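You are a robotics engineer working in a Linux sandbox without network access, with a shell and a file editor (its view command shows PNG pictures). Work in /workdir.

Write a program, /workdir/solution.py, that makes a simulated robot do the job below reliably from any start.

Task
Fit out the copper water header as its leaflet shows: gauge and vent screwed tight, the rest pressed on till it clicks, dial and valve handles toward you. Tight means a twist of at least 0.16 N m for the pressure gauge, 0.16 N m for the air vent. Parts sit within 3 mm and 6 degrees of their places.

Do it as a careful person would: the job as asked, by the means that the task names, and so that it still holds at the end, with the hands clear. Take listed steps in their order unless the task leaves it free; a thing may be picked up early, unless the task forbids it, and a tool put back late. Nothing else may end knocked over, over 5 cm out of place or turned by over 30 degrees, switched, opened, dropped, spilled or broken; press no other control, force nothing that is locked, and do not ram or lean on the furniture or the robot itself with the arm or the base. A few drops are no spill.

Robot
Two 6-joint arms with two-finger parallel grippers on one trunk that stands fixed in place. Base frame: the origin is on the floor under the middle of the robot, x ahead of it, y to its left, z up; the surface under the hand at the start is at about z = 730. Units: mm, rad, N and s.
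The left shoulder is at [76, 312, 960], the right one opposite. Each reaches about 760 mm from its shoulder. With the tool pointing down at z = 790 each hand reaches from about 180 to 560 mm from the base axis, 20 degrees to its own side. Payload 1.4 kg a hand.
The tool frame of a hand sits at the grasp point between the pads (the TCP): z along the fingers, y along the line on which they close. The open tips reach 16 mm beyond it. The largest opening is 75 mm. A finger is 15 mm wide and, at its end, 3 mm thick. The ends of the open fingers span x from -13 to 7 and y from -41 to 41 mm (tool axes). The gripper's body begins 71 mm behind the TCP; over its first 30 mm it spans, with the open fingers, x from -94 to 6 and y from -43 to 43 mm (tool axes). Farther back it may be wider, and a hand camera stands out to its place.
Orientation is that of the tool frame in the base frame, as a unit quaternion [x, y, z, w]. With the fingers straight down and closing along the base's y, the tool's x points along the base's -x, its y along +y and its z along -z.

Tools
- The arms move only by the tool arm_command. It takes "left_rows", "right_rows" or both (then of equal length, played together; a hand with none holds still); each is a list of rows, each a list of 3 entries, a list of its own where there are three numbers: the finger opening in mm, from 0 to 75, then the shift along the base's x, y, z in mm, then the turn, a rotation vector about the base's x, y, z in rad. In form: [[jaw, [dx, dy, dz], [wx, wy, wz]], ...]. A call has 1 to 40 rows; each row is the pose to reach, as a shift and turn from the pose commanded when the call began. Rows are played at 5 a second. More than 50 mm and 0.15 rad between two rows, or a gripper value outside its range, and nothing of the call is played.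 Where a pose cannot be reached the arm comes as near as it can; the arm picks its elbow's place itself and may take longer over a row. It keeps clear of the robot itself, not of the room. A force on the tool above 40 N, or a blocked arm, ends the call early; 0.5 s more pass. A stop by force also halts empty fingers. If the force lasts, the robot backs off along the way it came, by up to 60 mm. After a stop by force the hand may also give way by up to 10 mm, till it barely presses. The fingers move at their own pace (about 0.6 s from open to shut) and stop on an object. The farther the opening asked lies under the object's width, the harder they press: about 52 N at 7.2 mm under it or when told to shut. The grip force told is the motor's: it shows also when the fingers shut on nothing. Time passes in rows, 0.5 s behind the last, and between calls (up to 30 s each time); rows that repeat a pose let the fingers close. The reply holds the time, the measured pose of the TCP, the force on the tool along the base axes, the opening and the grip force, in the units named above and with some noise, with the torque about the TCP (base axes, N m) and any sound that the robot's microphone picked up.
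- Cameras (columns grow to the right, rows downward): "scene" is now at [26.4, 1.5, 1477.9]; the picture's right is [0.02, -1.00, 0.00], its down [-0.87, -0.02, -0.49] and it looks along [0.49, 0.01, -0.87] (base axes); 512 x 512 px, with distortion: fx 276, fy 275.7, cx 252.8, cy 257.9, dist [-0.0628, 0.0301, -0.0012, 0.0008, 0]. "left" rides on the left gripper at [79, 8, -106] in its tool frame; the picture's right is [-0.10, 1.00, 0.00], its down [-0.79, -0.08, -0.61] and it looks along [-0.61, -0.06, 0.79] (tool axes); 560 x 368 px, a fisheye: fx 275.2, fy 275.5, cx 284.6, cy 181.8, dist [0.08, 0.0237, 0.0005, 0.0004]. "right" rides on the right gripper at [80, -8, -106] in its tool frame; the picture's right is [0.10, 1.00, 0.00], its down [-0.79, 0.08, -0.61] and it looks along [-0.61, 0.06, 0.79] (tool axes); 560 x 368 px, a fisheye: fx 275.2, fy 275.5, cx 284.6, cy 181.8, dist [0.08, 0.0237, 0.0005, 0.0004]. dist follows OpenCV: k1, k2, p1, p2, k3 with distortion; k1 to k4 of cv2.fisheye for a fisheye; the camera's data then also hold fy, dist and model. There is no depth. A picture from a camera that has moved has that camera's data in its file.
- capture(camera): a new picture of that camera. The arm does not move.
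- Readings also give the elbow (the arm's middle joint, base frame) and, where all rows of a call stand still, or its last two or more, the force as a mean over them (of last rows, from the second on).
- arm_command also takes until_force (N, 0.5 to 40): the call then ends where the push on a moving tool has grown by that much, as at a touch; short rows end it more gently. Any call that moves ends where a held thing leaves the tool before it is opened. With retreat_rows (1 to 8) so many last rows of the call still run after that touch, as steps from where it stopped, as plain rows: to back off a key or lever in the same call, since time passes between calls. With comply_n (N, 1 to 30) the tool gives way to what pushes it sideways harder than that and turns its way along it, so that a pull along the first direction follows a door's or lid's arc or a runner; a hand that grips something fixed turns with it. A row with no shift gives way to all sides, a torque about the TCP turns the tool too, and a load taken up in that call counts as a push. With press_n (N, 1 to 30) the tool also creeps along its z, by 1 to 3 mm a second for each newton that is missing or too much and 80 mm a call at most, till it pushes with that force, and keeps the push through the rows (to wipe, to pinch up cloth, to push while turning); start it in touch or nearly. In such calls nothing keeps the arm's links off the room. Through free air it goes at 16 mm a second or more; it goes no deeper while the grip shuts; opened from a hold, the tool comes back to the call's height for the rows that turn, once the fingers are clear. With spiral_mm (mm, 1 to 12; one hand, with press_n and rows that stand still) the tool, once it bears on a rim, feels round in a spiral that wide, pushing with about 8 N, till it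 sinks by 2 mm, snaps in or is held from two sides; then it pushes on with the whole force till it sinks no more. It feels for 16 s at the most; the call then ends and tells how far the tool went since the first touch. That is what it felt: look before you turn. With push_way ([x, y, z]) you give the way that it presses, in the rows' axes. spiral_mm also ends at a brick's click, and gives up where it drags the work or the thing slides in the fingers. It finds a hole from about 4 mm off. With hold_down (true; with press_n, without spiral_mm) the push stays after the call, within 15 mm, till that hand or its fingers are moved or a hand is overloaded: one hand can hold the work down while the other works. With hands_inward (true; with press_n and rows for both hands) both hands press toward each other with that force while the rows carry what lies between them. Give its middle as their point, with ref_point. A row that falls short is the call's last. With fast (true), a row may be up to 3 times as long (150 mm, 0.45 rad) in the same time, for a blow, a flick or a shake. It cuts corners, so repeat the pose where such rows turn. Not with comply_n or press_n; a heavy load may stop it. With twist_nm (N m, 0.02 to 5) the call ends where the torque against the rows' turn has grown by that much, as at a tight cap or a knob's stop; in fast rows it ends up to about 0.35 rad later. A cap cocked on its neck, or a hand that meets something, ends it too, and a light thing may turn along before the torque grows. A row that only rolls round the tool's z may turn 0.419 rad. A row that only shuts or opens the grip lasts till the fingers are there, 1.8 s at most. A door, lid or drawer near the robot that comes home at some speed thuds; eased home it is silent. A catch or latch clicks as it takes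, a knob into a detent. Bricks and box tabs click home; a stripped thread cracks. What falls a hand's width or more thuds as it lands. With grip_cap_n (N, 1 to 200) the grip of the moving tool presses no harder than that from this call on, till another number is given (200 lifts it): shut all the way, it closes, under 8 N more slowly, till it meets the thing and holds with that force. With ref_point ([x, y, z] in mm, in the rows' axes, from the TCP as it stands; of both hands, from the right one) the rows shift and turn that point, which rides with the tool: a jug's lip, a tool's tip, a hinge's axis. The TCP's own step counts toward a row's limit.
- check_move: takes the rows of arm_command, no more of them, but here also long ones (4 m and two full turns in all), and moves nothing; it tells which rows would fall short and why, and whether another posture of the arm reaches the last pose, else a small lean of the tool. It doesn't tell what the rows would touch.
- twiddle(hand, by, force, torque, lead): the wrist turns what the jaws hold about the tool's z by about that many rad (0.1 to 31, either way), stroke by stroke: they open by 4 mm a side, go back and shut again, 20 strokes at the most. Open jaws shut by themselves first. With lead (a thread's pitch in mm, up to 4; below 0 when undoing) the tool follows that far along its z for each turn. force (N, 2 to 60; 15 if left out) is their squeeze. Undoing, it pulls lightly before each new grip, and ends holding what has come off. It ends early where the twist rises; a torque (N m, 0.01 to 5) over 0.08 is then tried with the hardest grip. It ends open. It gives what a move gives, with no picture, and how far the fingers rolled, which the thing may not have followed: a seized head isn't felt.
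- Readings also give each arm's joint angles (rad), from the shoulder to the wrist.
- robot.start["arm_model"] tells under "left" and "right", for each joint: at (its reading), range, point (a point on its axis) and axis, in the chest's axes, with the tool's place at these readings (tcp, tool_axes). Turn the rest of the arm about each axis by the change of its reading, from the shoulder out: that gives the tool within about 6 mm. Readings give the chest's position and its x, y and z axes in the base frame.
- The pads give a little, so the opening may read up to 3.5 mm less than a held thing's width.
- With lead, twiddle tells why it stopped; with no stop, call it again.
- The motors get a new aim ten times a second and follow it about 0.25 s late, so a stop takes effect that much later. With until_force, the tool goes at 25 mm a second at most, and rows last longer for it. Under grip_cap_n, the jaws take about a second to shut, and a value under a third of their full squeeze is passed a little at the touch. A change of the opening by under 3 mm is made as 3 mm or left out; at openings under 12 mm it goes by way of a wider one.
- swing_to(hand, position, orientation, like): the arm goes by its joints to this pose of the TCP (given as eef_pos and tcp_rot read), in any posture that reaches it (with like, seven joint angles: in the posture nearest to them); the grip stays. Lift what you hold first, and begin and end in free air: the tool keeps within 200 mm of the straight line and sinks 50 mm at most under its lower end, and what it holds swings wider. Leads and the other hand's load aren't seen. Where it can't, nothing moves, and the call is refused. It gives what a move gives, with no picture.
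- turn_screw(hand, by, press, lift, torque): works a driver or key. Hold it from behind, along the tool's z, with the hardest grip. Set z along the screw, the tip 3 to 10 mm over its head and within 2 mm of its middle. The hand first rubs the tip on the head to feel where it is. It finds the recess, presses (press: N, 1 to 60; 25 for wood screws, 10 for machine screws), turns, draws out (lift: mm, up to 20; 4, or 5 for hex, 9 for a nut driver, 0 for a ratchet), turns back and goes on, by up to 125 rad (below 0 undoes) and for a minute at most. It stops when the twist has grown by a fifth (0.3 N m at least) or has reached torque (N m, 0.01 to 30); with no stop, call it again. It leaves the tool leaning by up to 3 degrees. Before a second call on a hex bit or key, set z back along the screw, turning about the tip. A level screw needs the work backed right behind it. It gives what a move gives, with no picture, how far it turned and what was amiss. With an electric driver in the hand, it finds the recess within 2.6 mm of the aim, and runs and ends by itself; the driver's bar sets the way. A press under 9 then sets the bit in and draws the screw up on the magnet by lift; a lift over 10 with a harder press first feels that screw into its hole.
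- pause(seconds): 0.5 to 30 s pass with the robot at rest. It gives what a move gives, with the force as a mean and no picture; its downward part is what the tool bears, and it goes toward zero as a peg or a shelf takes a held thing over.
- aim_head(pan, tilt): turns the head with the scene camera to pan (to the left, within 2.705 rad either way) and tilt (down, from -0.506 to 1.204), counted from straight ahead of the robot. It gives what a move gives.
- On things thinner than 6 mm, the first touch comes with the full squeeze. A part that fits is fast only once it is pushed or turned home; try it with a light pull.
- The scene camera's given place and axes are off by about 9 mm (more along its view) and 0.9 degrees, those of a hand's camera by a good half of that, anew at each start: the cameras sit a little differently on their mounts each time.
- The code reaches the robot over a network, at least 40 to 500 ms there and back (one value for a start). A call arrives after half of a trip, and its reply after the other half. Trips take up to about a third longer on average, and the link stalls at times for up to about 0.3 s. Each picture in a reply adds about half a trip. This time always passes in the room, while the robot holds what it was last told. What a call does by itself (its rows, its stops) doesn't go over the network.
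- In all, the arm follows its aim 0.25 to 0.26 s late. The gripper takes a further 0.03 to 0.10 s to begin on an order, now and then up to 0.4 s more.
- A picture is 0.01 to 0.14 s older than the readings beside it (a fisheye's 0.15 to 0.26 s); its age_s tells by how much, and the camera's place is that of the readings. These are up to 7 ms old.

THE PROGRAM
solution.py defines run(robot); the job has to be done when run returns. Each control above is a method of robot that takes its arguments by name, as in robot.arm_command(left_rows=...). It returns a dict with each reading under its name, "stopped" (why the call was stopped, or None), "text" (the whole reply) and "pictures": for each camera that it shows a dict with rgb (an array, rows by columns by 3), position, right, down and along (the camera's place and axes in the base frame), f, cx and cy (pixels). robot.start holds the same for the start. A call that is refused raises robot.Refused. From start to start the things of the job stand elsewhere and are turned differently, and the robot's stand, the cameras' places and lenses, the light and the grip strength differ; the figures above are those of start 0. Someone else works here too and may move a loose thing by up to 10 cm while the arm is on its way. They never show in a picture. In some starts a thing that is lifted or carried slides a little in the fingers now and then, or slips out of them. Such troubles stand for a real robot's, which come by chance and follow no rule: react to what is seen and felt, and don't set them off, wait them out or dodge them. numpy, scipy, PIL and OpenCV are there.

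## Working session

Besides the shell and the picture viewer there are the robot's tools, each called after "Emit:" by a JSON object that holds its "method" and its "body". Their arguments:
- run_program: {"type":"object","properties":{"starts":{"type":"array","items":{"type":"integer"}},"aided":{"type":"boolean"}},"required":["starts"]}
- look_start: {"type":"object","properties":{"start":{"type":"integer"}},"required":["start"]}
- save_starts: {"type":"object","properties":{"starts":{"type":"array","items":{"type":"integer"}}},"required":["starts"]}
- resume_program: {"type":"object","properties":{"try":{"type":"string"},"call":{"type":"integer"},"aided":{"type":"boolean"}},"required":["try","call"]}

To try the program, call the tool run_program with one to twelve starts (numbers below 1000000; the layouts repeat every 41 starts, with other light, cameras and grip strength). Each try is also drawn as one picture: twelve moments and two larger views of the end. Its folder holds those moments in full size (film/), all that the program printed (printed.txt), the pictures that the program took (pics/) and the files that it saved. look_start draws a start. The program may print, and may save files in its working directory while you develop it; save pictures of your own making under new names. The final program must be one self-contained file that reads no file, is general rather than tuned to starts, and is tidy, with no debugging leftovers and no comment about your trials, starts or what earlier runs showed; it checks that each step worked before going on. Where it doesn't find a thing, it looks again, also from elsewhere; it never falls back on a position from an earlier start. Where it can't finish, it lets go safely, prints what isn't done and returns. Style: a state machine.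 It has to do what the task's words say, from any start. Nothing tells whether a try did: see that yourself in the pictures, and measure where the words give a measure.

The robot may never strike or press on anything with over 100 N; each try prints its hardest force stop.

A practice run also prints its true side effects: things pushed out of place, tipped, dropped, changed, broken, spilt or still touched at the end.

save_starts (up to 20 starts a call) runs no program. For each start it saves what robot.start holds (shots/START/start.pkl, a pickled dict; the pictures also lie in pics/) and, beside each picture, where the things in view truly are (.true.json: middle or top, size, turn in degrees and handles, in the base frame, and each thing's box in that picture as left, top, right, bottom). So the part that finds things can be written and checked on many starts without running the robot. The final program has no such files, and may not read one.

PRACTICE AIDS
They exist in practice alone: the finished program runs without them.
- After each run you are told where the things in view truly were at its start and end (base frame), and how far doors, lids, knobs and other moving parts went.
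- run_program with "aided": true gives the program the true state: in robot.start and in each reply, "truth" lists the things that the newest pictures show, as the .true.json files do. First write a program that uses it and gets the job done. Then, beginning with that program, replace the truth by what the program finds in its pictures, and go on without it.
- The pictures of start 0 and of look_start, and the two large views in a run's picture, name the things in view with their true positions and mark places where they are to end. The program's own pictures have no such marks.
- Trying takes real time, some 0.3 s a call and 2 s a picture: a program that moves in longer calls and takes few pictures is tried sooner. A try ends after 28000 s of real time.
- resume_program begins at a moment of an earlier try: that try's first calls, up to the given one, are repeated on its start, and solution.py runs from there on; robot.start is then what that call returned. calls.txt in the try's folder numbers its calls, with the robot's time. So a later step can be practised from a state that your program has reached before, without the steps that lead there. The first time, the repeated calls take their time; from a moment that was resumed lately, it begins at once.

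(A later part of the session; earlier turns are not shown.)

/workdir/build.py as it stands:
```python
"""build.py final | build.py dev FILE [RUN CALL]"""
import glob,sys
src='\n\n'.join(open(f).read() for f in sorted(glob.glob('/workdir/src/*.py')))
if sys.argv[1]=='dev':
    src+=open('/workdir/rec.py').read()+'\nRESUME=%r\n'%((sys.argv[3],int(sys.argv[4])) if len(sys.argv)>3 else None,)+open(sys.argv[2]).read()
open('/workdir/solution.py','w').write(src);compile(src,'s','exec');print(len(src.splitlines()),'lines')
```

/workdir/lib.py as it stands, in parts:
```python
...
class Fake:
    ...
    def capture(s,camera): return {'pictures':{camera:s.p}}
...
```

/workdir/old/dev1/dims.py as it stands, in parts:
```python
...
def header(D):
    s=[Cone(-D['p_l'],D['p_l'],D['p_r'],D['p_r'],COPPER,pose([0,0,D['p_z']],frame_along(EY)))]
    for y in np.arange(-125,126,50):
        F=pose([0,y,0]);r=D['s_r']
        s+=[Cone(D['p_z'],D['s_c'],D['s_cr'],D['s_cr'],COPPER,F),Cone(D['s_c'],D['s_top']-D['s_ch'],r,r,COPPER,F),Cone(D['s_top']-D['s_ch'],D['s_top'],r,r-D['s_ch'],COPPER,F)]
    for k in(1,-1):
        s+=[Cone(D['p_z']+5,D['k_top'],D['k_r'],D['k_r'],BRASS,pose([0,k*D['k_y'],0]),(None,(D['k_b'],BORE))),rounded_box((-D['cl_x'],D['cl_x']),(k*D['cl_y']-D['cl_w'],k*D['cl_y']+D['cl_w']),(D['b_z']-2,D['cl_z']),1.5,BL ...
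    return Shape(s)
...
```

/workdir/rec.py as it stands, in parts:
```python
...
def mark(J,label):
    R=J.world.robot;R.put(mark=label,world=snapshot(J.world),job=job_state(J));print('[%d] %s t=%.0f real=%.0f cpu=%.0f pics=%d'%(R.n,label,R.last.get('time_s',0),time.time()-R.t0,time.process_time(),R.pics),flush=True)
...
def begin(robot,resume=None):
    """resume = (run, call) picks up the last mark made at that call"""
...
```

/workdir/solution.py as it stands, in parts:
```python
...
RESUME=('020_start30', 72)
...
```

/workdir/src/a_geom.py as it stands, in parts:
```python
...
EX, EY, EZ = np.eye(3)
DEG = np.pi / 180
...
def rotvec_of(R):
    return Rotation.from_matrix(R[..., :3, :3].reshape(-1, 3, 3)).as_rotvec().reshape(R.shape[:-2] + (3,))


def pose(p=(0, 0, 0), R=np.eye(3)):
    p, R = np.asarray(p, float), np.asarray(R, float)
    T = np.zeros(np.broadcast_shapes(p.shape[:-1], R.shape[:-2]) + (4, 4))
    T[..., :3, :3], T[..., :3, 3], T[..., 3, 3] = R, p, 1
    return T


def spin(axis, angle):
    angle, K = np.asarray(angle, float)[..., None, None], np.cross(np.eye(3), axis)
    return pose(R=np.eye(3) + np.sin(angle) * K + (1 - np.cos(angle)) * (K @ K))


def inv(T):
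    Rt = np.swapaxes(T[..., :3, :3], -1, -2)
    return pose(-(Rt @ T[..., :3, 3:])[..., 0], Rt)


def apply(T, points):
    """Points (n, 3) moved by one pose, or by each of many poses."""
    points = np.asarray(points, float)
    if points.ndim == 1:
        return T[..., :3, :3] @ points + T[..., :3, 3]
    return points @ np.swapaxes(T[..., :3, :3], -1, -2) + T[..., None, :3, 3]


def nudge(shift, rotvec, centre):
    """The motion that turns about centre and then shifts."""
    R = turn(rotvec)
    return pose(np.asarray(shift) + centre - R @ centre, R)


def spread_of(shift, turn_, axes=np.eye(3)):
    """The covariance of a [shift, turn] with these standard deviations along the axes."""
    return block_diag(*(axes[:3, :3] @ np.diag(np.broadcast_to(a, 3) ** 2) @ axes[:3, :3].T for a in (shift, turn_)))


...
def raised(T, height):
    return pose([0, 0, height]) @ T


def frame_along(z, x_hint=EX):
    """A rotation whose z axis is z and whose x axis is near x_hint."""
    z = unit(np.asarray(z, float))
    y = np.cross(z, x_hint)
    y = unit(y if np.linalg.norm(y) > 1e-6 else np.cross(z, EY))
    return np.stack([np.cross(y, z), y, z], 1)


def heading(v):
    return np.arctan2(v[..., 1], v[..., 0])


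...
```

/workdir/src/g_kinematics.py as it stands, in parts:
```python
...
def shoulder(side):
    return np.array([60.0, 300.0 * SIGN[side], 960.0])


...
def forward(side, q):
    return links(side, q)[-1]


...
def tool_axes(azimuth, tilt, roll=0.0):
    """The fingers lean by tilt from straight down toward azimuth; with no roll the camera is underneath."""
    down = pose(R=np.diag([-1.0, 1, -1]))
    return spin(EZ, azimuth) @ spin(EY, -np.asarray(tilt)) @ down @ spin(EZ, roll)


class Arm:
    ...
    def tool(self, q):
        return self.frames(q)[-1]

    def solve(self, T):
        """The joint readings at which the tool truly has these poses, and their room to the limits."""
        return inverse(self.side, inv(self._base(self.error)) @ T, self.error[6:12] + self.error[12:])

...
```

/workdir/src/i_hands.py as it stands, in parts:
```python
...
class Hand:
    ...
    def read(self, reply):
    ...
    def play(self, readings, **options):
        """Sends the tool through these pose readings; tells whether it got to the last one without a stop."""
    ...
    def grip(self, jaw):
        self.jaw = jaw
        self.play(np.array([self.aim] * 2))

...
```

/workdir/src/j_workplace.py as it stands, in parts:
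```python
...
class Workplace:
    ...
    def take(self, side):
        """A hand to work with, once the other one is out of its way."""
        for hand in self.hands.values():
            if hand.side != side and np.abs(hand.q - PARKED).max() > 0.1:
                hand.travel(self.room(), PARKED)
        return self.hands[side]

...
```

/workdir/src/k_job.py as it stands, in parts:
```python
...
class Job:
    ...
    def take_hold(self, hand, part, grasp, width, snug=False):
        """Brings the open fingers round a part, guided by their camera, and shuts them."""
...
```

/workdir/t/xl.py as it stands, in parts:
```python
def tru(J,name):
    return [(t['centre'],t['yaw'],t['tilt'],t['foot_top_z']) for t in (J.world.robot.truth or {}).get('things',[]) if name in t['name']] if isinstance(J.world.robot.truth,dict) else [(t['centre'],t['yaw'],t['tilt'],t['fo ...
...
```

```bash
cd /workdir; cat >> t/xl.py <<'E'
def from_above(J,part,side,height,pad,roll=0.,width=31.8,az=None,tilt=0.):
    W=J.world;hand=W.take(side);p=apply(part.pose,[0,0,height]);az=heading(p-shoulder(side)) if az is None else az
    T=pose(p)@tool_axes(az,tilt,roll)@pose([-pad[0],0,-pad[1]]);J.take_hold(hand,part,inv(part.pose)@T,width);return hand
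def about(hand,centre,angle,drop=0.,n=None):
    n=n or 1+int(abs(angle)/.14);k=np.arange(1,n+1)/n
    return nudge(np.outer(k,[0,0,-drop]),np.outer(k,[0,0,angle]),centre)@hand.tool
E
cat > t/x2.py <<'E'
exec(open('/workdir/t/xl.py').read())
def run(robot):
    J=begin(robot,RESUME);W=J.world;part=W.parts[0];hand=W.hands['right']
    part.pose=W.header.pose@pose([0,-190,61]);part.spread=spread_of(.5,[.01,.01,1])
    from_above(J,part,'right',52,(0,0),roll=-1.6);mark(J,'held');print(hand.q)
    for stroke in range(5):
        for i in range(6):
            A=hand.aim;k=np.arange(1,5)/4;ok=hand.play(np.array([A@pose([0,0,(.125+(stroke==0 and i==0)*1.5)*a])@spin(EZ,a*30*DEG) for a in [*k,1]]),twist_nm=.45)
            if i%3==2 or not ok: W.robot.capture(camera='right')
            print(stroke,i,ok,'q6 %.1f'%(hand.q[5]/DEG),'z %.1f'%hand.tool[2,3],hand.force,hand.moment,hand.sounds,tru(J,'vent') if i%3==2 or not ok else '')
            if not ok: mark(J,'stopped');return
        hand.grip(42);A=hand.aim;hand.play(np.array([A@spin(EZ,-a*180*DEG) for a in [*(np.arange(1,10)/9),1]]));hand.grip(0);mark(J,'stroke')
E
./py build.py dev t/x2.py 021_start30 94
```

```text
2169 lines
```

Emit:
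{"method": "resume_program", "body": {"try": "021_start30", "call": 94, "aided": true}}

```text
start 30: the program ran to its end; ended at 253 s after 66 calls; force stops 0; side effects: wm vent is still touched; picture: runs/022_start30/film.png
truly, at the start (base frame, mm): red valve middle [294.0, 123.0, 741.0], turned -156.0 degrees; red pipe middle [415.0, 215.0, 781.0], turned 90.0 degrees; blue valve middle [522.0, -61.0, 741.0], turned 4.0 degrees; blue pipe middle [315.0, 215.0, 781.0], turned 90.0 degrees; white valve middle [511.0, -193.0, 741.0], turned -126.0 degrees; white pipe middle [365.0, 215.0, 781.0], turned 90.0 degrees; orange valve middle [305.0, -81.0, 741.0], turned 72.0 degrees; orange pipe middle [465.0, 215.0, 781.0], turned 90.0 degrees; stop cap middle [501.0, 38.0, 745.0], turned 157.0 degrees; stop cap middle [303.0, -293.0, 745.0], turned -104.0 degrees; pressure gauge middle [274.0, -171.0, 741.0], turned -58.0 degrees; air vent middle [327.0, -231.0, 746.0], turned 177.0 degrees; thumb nut middle [305.0, 335.0, 737.0], turned 90.0 degrees; thumb nut middle [375.0, 335.0, 737.0], turned 90.0 degrees; red crank middle [485.0, 328.0, 745.0], turned -90.0 degrees
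truly, at the end (base frame, mm): red valve middle [294.0, 123.0, 741.0], turned -156.0 degrees; red pipe middle [415.0, 215.0, 781.0], turned 90.0 degrees; blue valve middle [522.0, -61.0, 741.0], turned 4.0 degrees; blue pipe middle [315.0, 215.0, 781.0], turned 90.0 degrees; white valve middle [511.0, -193.0, 741.0], turned -126.0 degrees; white pipe middle [365.0, 215.0, 781.0], turned 90.0 degrees; orange valve middle [305.0, -81.0, 741.0], turned 72.0 degrees; orange pipe middle [465.0, 215.0, 781.0], turned 90.0 degrees; stop cap middle [501.0, 38.0, 745.0], turned 157.0 degrees; stop cap middle [303.0, -293.0, 745.0], turned -104.0 degrees; pressure gauge middle [243.0, -170.0, 741.0], turned -54.0 degrees; air vent middle [410.0, -260.0, 823.0], turned -52.0 degrees; clear cover middle [270.0, 508.0, 746.0], turned -90.0 degrees; leaflet middle [705.0, 2.0, 863.0], turned -88.0 degrees
1.21 -0.17  0.09] [] [([410.0, -260.0, 826.0], 43.0, 0, [790.0, 862.0])]
0 3 True q6 25.9 z 842.4 [0.5 4.4 4.1] [-0.72  0.12  0.04] [] 
0 4 True q6 52.7 z 842.1 [4.5 2.2 4.7] [-0.48  0.37  0.02] [] 
0 5 True q6 81.0 z 841.6 [ 3.1 -0.7  5.7] [-0.11  0.07  0.03] [] [([410.0, -260.0, 826.0], -49.0, 0, [790.0, 862.0])]
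[112] stroke t=187 real=27 cpu=6 pics=4
1 0 True q6 -55.0 z 841.7 [-4.   0.3 -0.2] [-0.26 -0.23  0.05] [] 
1 1 True q6 -27.2 z 841.5 [-7.2  4.5 -0.1] [-0.93 -0.78  0.06] [] 
1 2 True q6 -0.8 z 841.4 [-3.8  4.7  0.7] [-0.83 -0.27  0.04] [] [([410.0, -260.0, 826.0], -140.0, 0, [790.0, 862.0])]
1 3 True q6 26.1 z 840.8 [3.  6.5 3.1] [-1.1   0.39  0.11] [] 
1 4 True q6 52.7 z 841.1 [3.4 3.4 0.5] [-0.4   0.36  0.05] [] 
1 5 True q6 81.4 z 840.4 [-0.4  0.2  1.6] [-0.12  0.18  0.06] [] [([410.0, -260.0, 825.0], 129.0, 0, [789.0, 861.0])]
[124] stroke t=203 real=41 cpu=6 pics=6
2 0 True q6 -54.9 z 840.7 [-7.3  0.3  0.4] [-0.33 -1.    0.05] [] 
2 1 True q6 -27.2 z 840.5 [-7.3  5.6 -0.1] [-0.9  -0.78  0.04] [] 
2 2 True q6 -0.7 z 840.4 [-3.   3.   0.5] [-0.57 -0.15  0.03] [] [([410.0, -260.0, 825.0], 39.0, 0, [789.0, 861.0])]
2 3 True q6 26.1 z 840.3 [2.8 6.4 1. ] [-1.08  0.21  0.05] [] 
2 4 True q6 53.0 z 840.0 [1.6 4.1 1.1] [-0.46  0.4   0.03] [] 
2 5 True q6 80.5 z 839.5 [ 0.5  2.1 -0.8] [-0.04 -0.13  0.05] [] [([410.0, -260.0, 825.0], -51.0, 0, [789.0, 861.0])]
[136] stroke t=220 real=56 cpu=6 pics=8
3 0 True q6 -54.6 z 839.7 [-6.9  0.1  0. ] [-0.25 -1.03  0.09] [] 
3 1 True q6 -27.4 z 839.8 [-6.1  3.7  0.4] [-0.67 -0.76  0.04] [] 
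3 2 True q6 -0.7 z 839.5 [-4.7  4.8  0. ] [-0.86 -0.36  0.03] [] [([410.0, -260.0, 824.0], -141.0, 0, [788.0, 860.0])]
3 3 True q6 25.9 z 839.1 [3.3 5.3 2. ] [-0.95  0.17  0.03] [] 
3 4 True q6 53.2 z 839.0 [5.7 2.7 2.4] [-0.51  0.64  0.05] [] 
3 5 True q6 81.3 z 838.6 [2.9 0.4 3.1] [-0.09  0.29  0.03] [] [([410.0, -260.0, 824.0], 128.0, 0, [788.0, 860.0])]
[148] stroke t=236 real=70 cpu=7 pics=10
4 0 True q6 -55.3 z 840.2 [-3.8  0.3  0.3] [-0.13 -0.14 -0.01] [] 
4 1 True q6 -27.3 z 840.4 [-5.7  2.  -0.1] [-0.51 -0.63  0.02] [] 
4 2 True q6 -0.5 z 839.8 [-6.3  3.8  0.2] [-0.85 -0.35  0.08] [] [([410.0, -260.0, 824.0], 38.0, 0, [787.0, 860.0])]
4 3 True q6 25.9 z 839.7 [-0.6  4.7  2.3] [-0.86  0.14  0.05] [] 
4 4 True q6 53.2 z 839.4 [6.  3.8 3.8] [-0.65  0.8   0.09] [] 
4 5 True q6 81.0 z 839.0 [2.1 1.9 4.1] [-0.16  0.04  0.03] [] [([410.0, -260.0, 823.0], -52.0, 0, [787.0, 859.0])]
[160] stroke t=253 real=84 cpu=7 pics=12
```

```bash
cd /workdir; cat runs/022*/printed.txt | head -40
```

```text
  approach (np.float64(0.707809728169646), np.int64(171)) [-0.81  4.48 43.75 -2.62  0.95  0.19]
  approach (np.float64(0.600393078833368), np.int64(206)) [-1.52  1.51 10.36  0.02 -0.67  2.5 ]
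  width 30.9 [0.4 0.8 2.7]
[100] held t=170 real=14 cpu=6 pics=2
[ 0.21  0.41  1.88  0.84  1.52 -1.46]
0 0 True q6 -54.8 z 842.8 [-7.3  2.7  0.9] [-0.44 -0.96  0.03] [] 
0 1 True q6 -27.4 z 842.8 [-3.5  3.5  1. ] [-0.58 -0.23  0.04] [] 
0 2 True q6 -0.4 z 842.8 [-0.8  6.3  1.9] [-1.21 -0.17  0.09] [] [([410.0, -260.0, 826.0], 43.0, 0, [790.0, 862.0])]
0 3 True q6 25.9 z 842.4 [0.5 4.4 4.1] [-0.72  0.12  0.04] [] 
0 4 True q6 52.7 z 842.1 [4.5 2.2 4.7] [-0.48  0.37  0.02] [] 
0 5 True q6 81.0 z 841.6 [ 3.1 -0.7  5.7] [-0.11  0.07  0.03] [] [([410.0, -260.0, 826.0], -49.0, 0, [790.0, 862.0])]
[112] stroke t=187 real=27 cpu=6 pics=4
1 0 True q6 -55.0 z 841.7 [-4.   0.3 -0.2] [-0.26 -0.23  0.05] [] 
1 1 True q6 -27.2 z 841.5 [-7.2  4.5 -0.1] [-0.93 -0.78  0.06] [] 
1 2 True q6 -0.8 z 841.4 [-3.8  4.7  0.7] [-0.83 -0.27  0.04] [] [([410.0, -260.0, 826.0], -140.0, 0, [790.0, 862.0])]
1 3 True q6 26.1 z 840.8 [3.  6.5 3.1] [-1.1   0.39  0.11] [] 
1 4 True q6 52.7 z 841.1 [3.4 3.4 0.5] [-0.4   0.36  0.05] [] 
1 5 True q6 81.4 z 840.4 [-0.4  0.2  1.6] [-0.12  0.18  0.06] [] [([410.0, -260.0, 825.0], 129.0, 0, [789.0, 861.0])]
[124] stroke t=203 real=41 cpu=6 pics=6
2 0 True q6 -54.9 z 840.7 [-7.3  0.3  0.4] [-0.33 -1.    0.05] [] 
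2 1 True q6 -27.2 z 840.5 [-7.3  5.6 -0.1] [-0.9  -0.78  0.04] [] 
2 2 True q6 -0.7 z 840.4 [-3.   3.   0.5] [-0.57 -0.15  0.03] [] [([410.0, -260.0, 825.0], 39.0, 0, [789.0, 861.0])]
2 3 True q6 26.1 z 840.3 [2.8 6.4 1. ] [-1.08  0.21  0.05] [] 
2 4 True q6 53.0 z 840.0 [1.6 4.1 1.1] [-0.46  0.4   0.03] [] 
2 5 True q6 80.5 z 839.5 [ 0.5  2.1 -0.8] [-0.04 -0.13  0.05] [] [([410.0, -260.0, 825.0], -51.0, 0, [789.0, 861.0])]
[136] stroke t=220 real=56 cpu=6 pics=8
3 0 True q6 -54.6 z 839.7 [-6.9  0.1  0. ] [-0.25 -1.03  0.09] [] 
3 1 True q6 -27.4 z 839.8 [-6.1  3.7  0.4] [-0.67 -0.76  0.04] [] 
3 2 True q6 -0.7 z 839.5 [-4.7  4.8  0. ] [-0.86 -0.36  0.03] [] [([410.0, -260.0, 824.0], -141.0, 0, [788.0, 860.0])]
3 3 True q6 25.9 z 839.1 [3.3 5.3 2. ] [-0.95  0.17  0.03] [] 
3 4 True q6 53.2 z 839.0 [5.7 2.7 2.4] [-0.51  0.64  0.05] [] 
3 5 True q6 81.3 z 838.6 [2.9 0.4 3.1] [-0.09  0.29  0.03] [] [([410.0, -260.0, 824.0], 128.0, 0, [788.0, 860.0])]
[148] stroke t=236 real=70 cpu=7 pics=10
4 0 True q6 -55.3 z 840.2 [-3.8  0.3  0.3] [-0.13 -0.14 -0.01] [] 
4 1 True q6 -27.3 z 840.4 [-5.7  2.  -0.1] [-0.51 -0.63  0.02] [] 
4 2 True q6 -0.5 z 839.8 [-6.3  3.8  0.2] [-0.85 -0.35  0.08] [] [([410.0, -260.0, 824.0], 38.0, 0, [787.0, 860.0])]
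4 3 True q6 25.9 z 839.7 [-0.6  4.7  2.3] [-0.86  0.14  0.05] [] 
4 4 True q6 53.2 z 839.4 [6.  3.8 3.8] [-0.65  0.8   0.09] [] 
4 5 True q6 81.0 z 839.0 [2.1 1.9 4.1] [-0.16  0.04  0.03] [] [([410.0, -260.0, 823.0], -52.0, 0, [787.0, 859.0])]
[160] stroke t=253 real=84 cpu=7 pics=12
```

```bash
cd /workdir; cat > t/x2.py <<'E'
exec(open('/workdir/t/xl.py').read())
def run(robot):
    J=begin(robot,RESUME);W=J.world;part=W.parts[0];hand=W.hands['right'];c=apply(W.header.pose,[0,-190,0]);T0=hand.tool;T0[:2,3]=c[:2];T0[:3,:3]=frame_along(-EZ,T0[:3,0])
    for stroke in range(5):
        for i in range(9):
            k=(i+np.arange(1,4)/3)*20*DEG;ok=hand.play(forward('right',hand.arm.solve(T0@pose(np.outer(k*1.4/6.28+.5,EZ))@spin(EZ,k))[0][[0,1,2,2]]),twist_nm=1.0)
            hot=hand.moment[2]>.11
            if i==8 or hot or not ok: W.robot.capture(camera='right')
            print(stroke,i,ok,'z %.1f'%hand.tool[2,3],hand.force,hand.moment,hand.sounds,'lag %.1f'%(rotvec_of(hand.aim@inv(hand.reading))[2]/DEG),tru(J,'vent') if i==8 or hot or not ok else '')
            if not ok or hand.sounds: mark(J,'stopped');return
        T0=raised(T0,-.7);hand.grip(42);hand.play(forward('right',hand.arm.solve(T0@spin(EZ,np.r_[8:-1:-1,0]*20*DEG))[0]));hand.grip(0);mark(J,'stroke')
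E
./py build.py dev t/x2.py 022_start30 160
```

```text
2168 lines
```

Emit:
{"method": "resume_program", "body": {"try": "022_start30", "call": 160, "aided": true}}

```text
start 30: the program ran to its end; ended at 361 s after 87 calls; force stops 0; side effects: wm vent is still touched; picture: runs/023_start30/film.png
truly, at the start (base frame, mm): red valve middle [294.0, 123.0, 741.0], turned -156.0 degrees; red pipe middle [415.0, 215.0, 781.0], turned 90.0 degrees; blue valve middle [522.0, -61.0, 741.0], turned 4.0 degrees; blue pipe middle [315.0, 215.0, 781.0], turned 90.0 degrees; white valve middle [511.0, -193.0, 741.0], turned -126.0 degrees; white pipe middle [365.0, 215.0, 781.0], turned 90.0 degrees; orange valve middle [305.0, -81.0, 741.0], turned 72.0 degrees; orange pipe middle [465.0, 215.0, 781.0], turned 90.0 degrees; stop cap middle [501.0, 38.0, 745.0], turned 157.0 degrees; stop cap middle [303.0, -293.0, 745.0], turned -104.0 degrees; pressure gauge middle [274.0, -171.0, 741.0], turned -58.0 degrees; air vent middle [327.0, -231.0, 746.0], turned 177.0 degrees; thumb nut middle [305.0, 335.0, 737.0], turned 90.0 degrees; thumb nut middle [375.0, 335.0, 737.0], turned 90.0 degrees; red crank middle [485.0, 328.0, 745.0], turned -90.0 degrees
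truly, at the end (base frame, mm): red valve middle [294.0, 123.0, 741.0], turned -156.0 degrees; red pipe middle [415.0, 215.0, 781.0], turned 90.0 degrees; blue valve middle [522.0, -61.0, 741.0], turned 4.0 degrees; blue pipe middle [315.0, 215.0, 781.0], turned 90.0 degrees; white valve middle [511.0, -193.0, 741.0], turned -126.0 degrees; white pipe middle [365.0, 215.0, 781.0], turned 90.0 degrees; orange valve middle [305.0, -81.0, 741.0], turned 72.0 degrees; orange pipe middle [465.0, 215.0, 781.0], turned 90.0 degrees; stop cap middle [501.0, 38.0, 745.0], turned 157.0 degrees; stop cap middle [303.0, -293.0, 745.0], turned -104.0 degrees; pressure gauge middle [243.0, -170.0, 741.0], turned -54.0 degrees; air vent middle [410.0, -260.0, 821.0], turned 135.0 degrees; clear cover middle [270.0, 508.0, 746.0], turned -90.0 degrees; leaflet middle [705.0, 2.0, 863.0], turned -88.0 degrees
[-0.46  0.28  0.06] [] lag -0.1 
2 7 True z 834.9 [ 3.9 -0.1  2.8] [-0.1   0.31  0.16] [] lag -0.7 [([410.0, -260.0, 821.0], 152.0, 0, [785.0, 857.0])]
2 8 True z 834.7 [ 6.1 -0.4  2.8] [-0.4   0.75  0.54] [] lag -2.7 [([410.0, -260.0, 821.0], 135.0, 0, [785.0, 857.0])]
[203] stroke t=316 real=64 cpu=6 pics=4
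3 0 True z 835.3 [0.6 1.1 2. ] [-0.01 -0.12  0.43] [] lag -3.3 [([410.0, -260.0, 821.0], 135.0, 0, [785.0, 857.0])]
3 1 True z 835.1 [-2.   0.1  0.7] [-0.04 -0.42  0.4 ] [] lag -2.5 [([410.0, -260.0, 821.0], 135.0, 0, [785.0, 857.0])]
3 2 True z 835.1 [-0.7  0.5  0. ] [-0.07 -0.05  0.53] [] lag -3.7 [([410.0, -260.0, 821.0], 135.0, 0, [785.0, 857.0])]
3 3 True z 834.5 [0.7 0.4 2.4] [-0.16 -0.12  0.61] [] lag -4.6 [([410.0, -260.0, 821.0], 135.0, 0, [785.0, 857.0])]
3 4 True z 834.6 [1.5 1.  0.3] [-0.17 -0.08  0.73] [] lag -4.5 [([410.0, -260.0, 821.0], 135.0, 0, [785.0, 857.0])]
3 5 True z 834.5 [2.6 2.  1.6] [-0.33 -0.05  0.82] [] lag -5.2 [([410.0, -260.0, 821.0], 135.0, 0, [785.0, 857.0])]
3 6 True z 834.5 [3.7 2.7 1.9] [-0.56  0.18  0.84] [] lag -4.9 [([410.0, -260.0, 821.0], 135.0, 0, [785.0, 857.0])]
3 7 True z 833.9 [1.2 1.4 1.9] [-0.46  0.19  0.69] [] lag -4.3 [([410.0, -260.0, 821.0], 135.0, 0, [785.0, 857.0])]
3 8 True z 834.3 [ 3.5  1.4 -0.2] [-0.51  0.26  0.62] [] lag -3.6 [([410.0, -260.0, 821.0], 135.0, 0, [785.0, 857.0])]
[225] stroke t=338 real=89 cpu=6 pics=13
4 0 True z 834.7 [1.8 3.5 2.1] [ 0.   -0.01  0.43] [] lag -3.3 [([410.0, -260.0, 821.0], 135.0, 0, [785.0, 857.0])]
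4 1 True z 834.3 [-2.1 -0.1  2.3] [0.05 0.01 0.35] [] lag -2.7 [([410.0, -260.0, 821.0], 135.0, 0, [785.0, 857.0])]
4 2 True z 834.5 [-3.5  0.7 -0.1] [-0.17 -0.21  0.54] [] lag -3.5 [([410.0, -260.0, 821.0], 135.0, 0, [785.0, 857.0])]
4 3 True z 834.4 [-0.4  2.2 -0.2] [-0.18 -0.08  0.71] [] lag -4.2 [([410.0, -260.0, 821.0], 135.0, 0, [785.0, 857.0])]
4 4 True z 834.2 [5.  0.5 2.4] [-0.1   0.02  0.74] [] lag -4.5 [([410.0, -260.0, 821.0], 135.0, 0, [785.0, 857.0])]
4 5 True z 834.1 [3.  2.7 1.3] [-0.5  -0.11  0.86] [] lag -5.2 [([410.0, -260.0, 821.0], 135.0, 0, [785.0, 857.0])]
4 6 True z 833.7 [3.5 1.8 2.9] [-0.52  0.14  0.88] [] lag -5.1 [([410.0, -260.0, 821.0], 135.0, 0, [785.0, 857.0])]
4 7 True z 833.1 [-1.5 -0.6  2.6] [-0.25  0.01  0.65] [] lag -4.2 [([410.0, -260.0, 821.0], 135.0, 0, [785.0, 857.0])]
4 8 True z 833.0 [3.6 0.5 3.1] [-0.35  0.29  0.57] [] lag -3.7 [([410.0, -260.0, 821.0], 135.0, 0, [785.0, 857.0])]
[247] stroke t=360 real=113 cpu=7 pics=22
```

```bash
cd /workdir; cat runs/023*/printed.txt | head -40
```

```text
0 0 True z 838.2 [-4.3 -1.1  2.4] [ 0.08 -0.56  0.07] [] lag -0.1 
0 1 True z 838.5 [-0.8 -0.4 -0.1] [0.01 0.28 0.03] [] lag -0.9 
0 2 True z 838.2 [1.8 0.  2.9] [0.05 0.32 0.01] [] lag -0.9 
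0 3 True z 838.1 [-2.8 -1.3  1.6] [ 0.02 -0.06  0.04] [] lag -0.9 
0 4 True z 837.9 [0.4 0.5 3.6] [-0.1   0.04  0.03] [] lag -0.8 
0 5 True z 837.9 [4.1 1.2 4.3] [-0.03  0.07  0.06] [] lag -0.5 
0 6 True z 837.7 [0.4 0.2 2.7] [-0.01 -0.24  0.02] [] lag -0.7 
0 7 True z 837.7 [1.7 0.4 3.2] [-0.24  0.03  0.05] [] lag -0.2 
0 8 True z 837.5 [3.  2.  3.3] [-0.29  0.    0.02] [] lag -0.4 [([410.0, -260.0, 822.0], 130.0, 0, [786.0, 858.0])]
[174] stroke t=278 real=29 cpu=6 pics=1
1 0 True z 836.1 [-3.3 -1.6 -0.1] [ 0.19 -0.33  0.03] [] lag -0.3 
1 1 True z 836.1 [-3.4 -1.9  0.2] [ 0.1  -0.37  0.08] [] lag -0.2 
1 2 True z 836.0 [-2.4 -0.1 -0.2] [-0.23  0.12  0.02] [] lag -0.6 
1 3 True z 836.0 [4.9 1.  1.5] [-0.17  0.27  0.01] [] lag -0.5 
1 4 True z 835.8 [3.  1.3 1.2] [-0.13  0.12  0.04] [] lag -0.5 
1 5 True z 835.5 [1.5 1.7 0.8] [-0.46 -0.14  0.03] [] lag -0.7 
1 6 True z 835.4 [5.7 2.6 1.8] [-0.46  0.52  0.02] [] lag -0.0 
1 7 True z 835.3 [6.7 1.8 2.1] [-0.34  0.7   0.02] [] lag 0.4 
1 8 True z 835.2 [4.6 0.3 1.7] [-0.24  0.43  0.04] [] lag -0.0 [([410.0, -260.0, 822.0], -50.0, 0, [786.0, 858.0])]
[188] stroke t=297 real=46 cpu=6 pics=2
2 0 True z 835.9 [-0.8 -0.7  1.8] [0.2  0.33 0.07] [] lag -0.9 
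2 1 True z 835.7 [-1.3 -0.8  2.4] [0.07 0.45 0.03] [] lag -1.1 
2 2 True z 835.4 [2.9 1.5 3. ] [-0.18  0.31  0.07] [] lag -0.4 
2 3 True z 835.3 [4.1 1.  4.8] [-0.21  0.14  0.05] [] lag -0.5 
2 4 True z 835.3 [3.9 2.  3.4] [-0.49  0.21 -0.01] [] lag -0.3 
2 5 True z 835.3 [3.5 1.2 4.1] [-0.44  0.24  0.04] [] lag -0.3 
2 6 True z 835.1 [-0.8  0.4  2.6] [-0.46  0.28  0.06] [] lag -0.1 
2 7 True z 834.9 [ 3.9 -0.1  2.8] [-0.1   0.31  0.16] [] lag -0.7 [([410.0, -260.0, 821.0], 152.0, 0, [785.0, 857.0])]
2 8 True z 834.7 [ 6.1 -0.4  2.8] [-0.4   0.75  0.54] [] lag -2.7 [([410.0, -260.0, 821.0], 135.0, 0, [785.0, 857.0])]
[203] stroke t=316 real=64 cpu=6 pics=4
3 0 True z 835.3 [0.6 1.1 2. ] [-0.01 -0.12  0.43] [] lag -3.3 [([410.0, -260.0, 821.0], 135.0, 0, [785.0, 857.0])]
3 1 True z 835.1 [-2.   0.1  0.7] [-0.04 -0.42  0.4 ] [] lag -2.5 [([410.0, -260.0, 821.0], 135.0, 0, [785.0, 857.0])]
3 2 True z 835.1 [-0.7  0.5  0. ] [-0.07 -0.05  0.53] [] lag -3.7 [([410.0, -260.0, 821.0], 135.0, 0, [785.0, 857.0])]
3 3 True z 834.5 [0.7 0.4 2.4] [-0.16 -0.12  0.61] [] lag -4.6 [([410.0, -260.0, 821.0], 135.0, 0, [785.0, 857.0])]
3 4 True z 834.6 [1.5 1.  0.3] [-0.17 -0.08  0.73] [] lag -4.5 [([410.0, -260.0, 821.0], 135.0, 0, [785.0, 857.0])]
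3 5 True z 834.5 [2.6 2.  1.6] [-0.33 -0.05  0.82] [] lag -5.2 [([410.0, -260.0, 821.0], 135.0, 0, [785.0, 857.0])]
3 6 True z 834.5 [3.7 2.7 1.9] [-0.56  0.18  0.84] [] lag -4.9 [([410.0, -260.0, 821.0], 135.0, 0, [785.0, 857.0])]
3 7 True z 833.9 [1.2 1.4 1.9] [-0.46  0.19  0.69] [] lag -4.3 [([410.0, -260.0, 821.0], 135.0, 0, [785.0, 857.0])]
3 8 True z 834.3 [ 3.5  1.4 -0.2] [-0.51  0.26  0.62] [] lag -3.6 [([410.0, -260.0, 821.0], 135.0, 0, [785.0, 857.0])]
[225] stroke t=338 real=89 cpu=6 pics=13
```

```bash
cd /workdir; ls; wc -l src/* t/*; cat src/a_geom.py src/b_shapes.py
```

```text
__pycache__
build.py
data
dev.py
exp.py
feas.py
fing.pkl
lab.py
leaf.pkl
lib.py
lv.py
mklab.py
mont.py
net1.pkl
old
pics
pm.py
py
rec.py
runs
shots
solution.py
src
start0
t
train.py
train1.txt
up.py
v
   100 src/a_geom.py
   200 src/b_shapes.py
    66 src/c_things.py
    48 src/d_camera.py
    49 src/e_classifier.py
   203 src/f_fitting.py
   271 src/g_kinematics.py
   145 src/h_grasps.py
   135 src/i_hands.py
   249 src/j_workplace.py
    93 src/k_job.py
   505 src/z_weights.py
     8 t/d.py
    32 t/off.py
     3 t/x1.py
    11 t/x2.py
    22 t/x3.py
    26 t/xl.py
  2166 total
import base64
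import zlib
from functools import lru_cache

import cv2
import numpy as np
from scipy.linalg import block_diag
from scipy.spatial import ConvexHull
from scipy.spatial.transform import Rotation

# --------------------------------------------------------------------------
# Poses are 4 x 4 matrices; lengths are in mm and angles in rad.
# --------------------------------------------------------------------------

EX, EY, EZ = np.eye(3)
DEG = np.pi / 180


def unit(v):
    return v / (np.linalg.norm(v, axis=-1, keepdims=True) + 1e-12)


def wrap(angle):
    return (angle + np.pi) % (2 * np.pi) - np.pi


def angle_between(a, b):
    return np.arccos(np.clip((unit(a) * unit(b)).sum(-1), -1, 1))


def turn(rotvec):
    rotvec = np.asarray(rotvec, float)
    return Rotation.from_rotvec(rotvec.reshape(-1, 3)).as_matrix().reshape(rotvec.shape + (3,))


def rotvec_of(R):
    return Rotation.from_matrix(R[..., :3, :3].reshape(-1, 3, 3)).as_rotvec().reshape(R.shape[:-2] + (3,))


def pose(p=(0, 0, 0), R=np.eye(3)):
    p, R = np.asarray(p, float), np.asarray(R, float)
    T = np.zeros(np.broadcast_shapes(p.shape[:-1], R.shape[:-2]) + (4, 4))
    T[..., :3, :3], T[..., :3, 3], T[..., 3, 3] = R, p, 1
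    return T


def spin(axis, angle):
    angle, K = np.asarray(angle, float)[..., None, None], np.cross(np.eye(3), axis)
    return pose(R=np.eye(3) + np.sin(angle) * K + (1 - np.cos(angle)) * (K @ K))


def inv(T):
    Rt = np.swapaxes(T[..., :3, :3], -1, -2)
    return pose(-(Rt @ T[..., :3, 3:])[..., 0], Rt)


def apply(T, points):
    """Points (n, 3) moved by one pose, or by each of many poses."""
    points = np.asarray(points, float)
    if points.ndim == 1:
        return T[..., :3, :3] @ points + T[..., :3, 3]
    return points @ np.swapaxes(T[..., :3, :3], -1, -2) + T[..., None, :3, 3]


def nudge(shift, rotvec, centre):
    """The motion that turns about centre and then shifts."""
    R = turn(rotvec)
    return pose(np.asarray(shift) + centre - R @ centre, R)


def spread_of(shift, turn_, axes=np.eye(3)):
    """The covariance of a [shift, turn] with these standard deviations along the axes."""
    return block_diag(*(axes[:3, :3] @ np.diag(np.broadcast_to(a, 3) ** 2) @ axes[:3, :3].T for a in (shift, turn_)))


def difference(T, origin, centre):
    """The [shift, turn] that nudge needs to bring origin to T."""
    motion = T @ inv(origin)
    return np.concatenate([apply(motion, centre) - centre, rotvec_of(motion)], -1)


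def raised(T, height):
    return pose([0, 0, height]) @ T


def frame_along(z, x_hint=EX):
    """A rotation whose z axis is z and whose x axis is near x_hint."""
    z = unit(np.asarray(z, float))
    y = np.cross(z, x_hint)
    y = unit(y if np.linalg.norm(y) > 1e-6 else np.cross(z, EY))
    return np.stack([np.cross(y, z), y, z], 1)


def heading(v):
    return np.arctan2(v[..., 1], v[..., 0])


def grid(*axes):
    """Every combination of the given values, as one flat array for each axis."""
    return [a.ravel() for a in np.meshgrid(*axes, indexing="ij")]
# --------------------------------------------------------------------------
# Shapes: every thing is a union of cones and convex blocks, each of one material.
# --------------------------------------------------------------------------

OTHER, WOOD, PAPER, ROBOT, COPPER, BRASS, BLACK, RED, BLUE, WHITE, ORANGE, DIAL, BORE = range(13)
MATERIALS = 13


class Cone:
    """A cut cone from z0 to z1 of its frame; its ends may show a disc of another material."""

    def __init__(self, z0, z1, r0, r1, material, frame=np.eye(4), ends=(None, None)):
        self.frame = frame @ pose([0, 0, z0])
        self.back = inv(self.frame)
        self.h, self.r0, self.r1, self.material, self.ends = z1 - z0, r0, r1, material, ends
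        self.centre = apply(self.frame, [0, 0, self.h / 2])
        self.radius = np.hypot(self.h / 2, max(r0, r1))

    def cast(self, eye, rays):
        e, d = apply(self.back, eye), rays @ self.frame[:3, :3]
        k = (self.r1 - self.r0) / self.h
        re = self.r0 + k * e[2]
        a = d[:, 0] ** 2 + d[:, 1] ** 2 - (k * d[:, 2]) ** 2
        b = e[0] * d[:, 0] + e[1] * d[:, 1] - re * k * d[:, 2]
        disc = b * b - a * (e[0] ** 2 + e[1] ** 2 - re * re)
        t = (-b - np.sqrt(np.maximum(disc, 0))) / np.where(np.abs(a) < 1e-9, 1e-9, a)
        z = e[2] + t * d[:, 2]
        depth = np.where((disc > 0) & (t > 0) & (z >= 0) & (z <= self.h), t, np.inf)
        material = np.full(len(rays), self.material)
        if not 0 <= e[2] <= self.h:
            z, r, end = (0, self.r0, self.ends[0]) if e[2] < 0 else (self.h, self.r1, self.ends[1])
            t = (z - e[2]) / np.where(np.abs(d[:, 2]) < 1e-9, 1e-9, d[:, 2])
            rho = np.hypot(e[0] + t * d[:, 0], e[1] + t * d[:, 1])
            hit = (t > 0) & (rho <= r)
            depth[hit] = t[hit]
            if end:
                material[hit & (rho < end[0])] = end[1]
        return depth, material

    def outline(self, eye, step):
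        """Points on the rims and flanks as seen from eye, with their tangents."""
        e, points, tangents = apply(self.back, eye), [], []
        rims = [(0, self.r0), (self.h, self.r1)]
        rims += [(z, end[0]) for z, end in zip((0, self.h), self.ends) if end]
        for z, r in rims:
            a = np.linspace(0, 2 * np.pi, max(8, int(2 * np.pi * r / step)), endpoint=False)
            points.append(np.stack([r * np.cos(a), r * np.sin(a), 0 * a + z], 1))
            tangents.append(np.stack([-np.sin(a), np.cos(a), 0 * a], 1))
        k = (self.r1 - self.r0) / self.h
        c = (self.r0 + k * e[2]) / (np.hypot(e[0], e[1]) + 1e-9)
        if abs(c) < 1:
            n = max(1, int(self.h / step))
            z = (np.arange(n) + 0.5) * self.h / n
            for a in heading(e) + np.arccos(c) * np.array([1, -1]):
                r = self.r0 + k * z
                points.append(np.stack([r * np.cos(a), r * np.sin(a), z], 1))
                tangents.append(np.tile(unit(np.array([k * np.cos(a), k * np.sin(a), 1])), (n, 1)))
        return apply(self.frame, np.vstack(points)), np.vstack(tangents) @ self.frame[:3, :3].T

    def distance(self, points):
        p = points @ self.back[:3, :3].T.astype(points.dtype) + self.back[:3, 3].astype(points.dtype)
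        a = np.hypot(p[..., 0], p[..., 1]) - max(self.r0, self.r1)
        b = np.abs(p[..., 2] - self.h / 2) - self.h / 2
        return np.hypot(np.maximum(a, 0), np.maximum(b, 0)) + np.minimum(np.maximum(a, b), 0)

    def surface(self, step):
        """Points all over the surface, with their normals and materials."""
        points, normals, materials = [], [], []
        n = max(1, round(self.h / step))
        rings = [(z, self.r0 + (self.r1 - self.r0) * z / self.h, 0, None) for z in (np.arange(n) + 0.5) * self.h / n]
        for z, r, side, end in ((0, self.r0, -1, self.ends[0]), (self.h, self.r1, 1, self.ends[1])):
            rings += [(z, rho, side, end) for rho in np.arange(r - step / 3, 0, -step)]
        for z, r, side, end in rings:
            a = np.linspace(0, 2 * np.pi, max(3, round(2 * np.pi * r / step)), endpoint=False) + z
            out = np.stack([np.cos(a), np.sin(a), 0 * a], 1)
            points.append(out * r + z * EZ)
            normals.append(0 * out + side * EZ if side else out)
            materials += [end[1] if end and r < end[0] else self.material] * len(a)
        return apply(self.frame, np.vstack(points)), np.vstack(normals) @ self.frame[:3, :3].T, np.array(materials)


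class Block:
    """The convex hull of some corners."""

    def __init__(self, corners, material):
        self.corners, self.material = np.asarray(corners, float), material
        hull = ConvexHull(self.corners)
        self.faces = self.corners[hull.simplices], hull.equations[:, :3]
        self.planes = np.unique(hull.equations.round(6), axis=0)
        self.edges = [[self.corners[v] for v in face if v in hull.simplices[j]]
                      for i, face in enumerate(hull.simplices) for j in hull.neighbors[i]
                      if j > i and hull.equations[i, :3] @ hull.equations[j, :3] < 0.9999]
        self.centre = (self.corners.min(0) + self.corners.max(0)) / 2
        self.radius = np.linalg.norm(self.corners - self.centre, axis=1).max()

    def cast(self, eye, rays):
        slope = rays @ self.planes[:, :3].T
        t = -(self.planes[:, :3] @ eye + self.planes[:, 3]) / np.where(np.abs(slope) < 1e-9, 1e-9, slope)
        near = np.where(slope <= -1e-9, t, -np.inf).max(1)
        far = np.where(slope > -1e-9, t, np.inf).min(1)
        return np.where((near < far) & (near > 0), near, np.inf), np.full(len(rays), self.material)

    def outline(self, eye, step):
        points, tangents = [], []
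        for a, b in self.edges:
            n = max(1, int(np.linalg.norm(b - a) / step))
            points.append(a + (b - a) * ((np.arange(n) + 0.5) / n)[:, None])
            tangents.append(np.tile(unit(b - a), (n, 1)))
        return np.vstack(points), np.vstack(tangents)

    def distance(self, points):
        planes = self.planes.astype(points.dtype)
        return (points @ planes[:, :3].T + planes[:, 3]).max(-1)

    def surface(self, step):
        points, normals, rng = [], [], np.random.default_rng(0)
        for (a, b, c), normal in zip(*self.faces):
            n = max(1, round(np.linalg.norm(np.cross(b - a, c - a)) / 2 / step ** 2))
            points.append(rng.dirichlet([1, 1, 1], n) @ np.array([a, b, c]))
            normals.append(np.tile(normal, (n, 1)))
        points = np.vstack(points)
        return points, np.vstack(normals), np.full(len(points), self.material)


def box(x, y, z, material):
    return Block(np.stack(grid(x, y, z), 1), material)


def rounded_box(x, y, z, r, material):
    """A box whose edges are cut back by r."""
    inner = [(lo + r, hi - r) for lo, hi in (x, y, z)]
    return Block(np.vstack([np.stack(grid(*inner[:i], side, *inner[i + 1:]), 1)
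                            for i, side in enumerate((x, y, z))]), material)


def hexagon(z0, z1, flats, material):
    a, z = grid(np.arange(6) * 60 * DEG, (z0, z1))
    r = flats / np.sqrt(3)
    return Block(np.stack([r * np.cos(a), r * np.sin(a), z], 1), material)


class Shape:
    """A rigid union of cones and blocks."""

    def __init__(self, solids):
        self.solids = solids
        self.centres = np.array([s.centre for s in solids])
        self.radii = np.array([s.radius for s in solids])
        self.centre = (self.centres.min(0) + self.centres.max(0)) / 2
        self.radius = (np.linalg.norm(self.centres - self.centre, axis=1) + self.radii).max()
        self._surfaces = {}

    def distance(self, points):
        return np.min([s.distance(points) for s in self.solids], 0)

    def surface(self, step):
        """Points on the outside, about step apart, with their normals and materials."""
        if step not in self._surfaces:
            p, n, m = (np.concatenate(a) for a in zip(*(s.surface(step) for s in self.solids)))
            outside = self.distance(p + 1.5 * n) > 0
            self._surfaces[step] = p[outside], n[outside], m[outside]
        return self._surfaces[step]

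    def outline(self, eye, step):
        return tuple(np.vstack(a) for a in zip(*(s.outline(eye, step) for s in self.solids)))


class Thing:
    """A shape at a pose, with the covariance of that pose about the shape's centre."""

    def __init__(self, shape, T, spread=None):
        self.shape, self.pose, self.spread = shape, T, spread

    @property
    def centre(self):
        return apply(self.pose, self.shape.centre)


def cast(scene, eye, rays):
    """Depth, material and index of the first of the scene's things that each ray meets."""
    depth = np.full(len(rays), np.inf)
    material, index = np.full(len(rays), -1), np.full(len(rays), -1)

    def pointing_at(centre, radius, e, d):
        reach = (centre - e) @ (centre - e) - radius ** 2
        return np.flatnonzero(d @ (centre - e) > np.sqrt(reach)) if reach > 0 else np.arange(len(d))

    for i, thing in enumerate(scene):
        some = pointing_at(thing.centre, thing.shape.radius, eye, rays)
        if not len(some):
            continue
        e, d = apply(inv(thing.pose), eye), rays[some] @ thing.pose[:3, :3]
        for solid in thing.shape.solids:
            few = pointing_at(solid.centre, solid.radius, e, d)
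            if len(few):
                t, m = solid.cast(e, d[few])
                nearer = t < depth[some[few]]
                at = some[few[nearer]]
                depth[at], material[at], index[at] = t[nearer], m[nearer], i
    return depth, material, index
```

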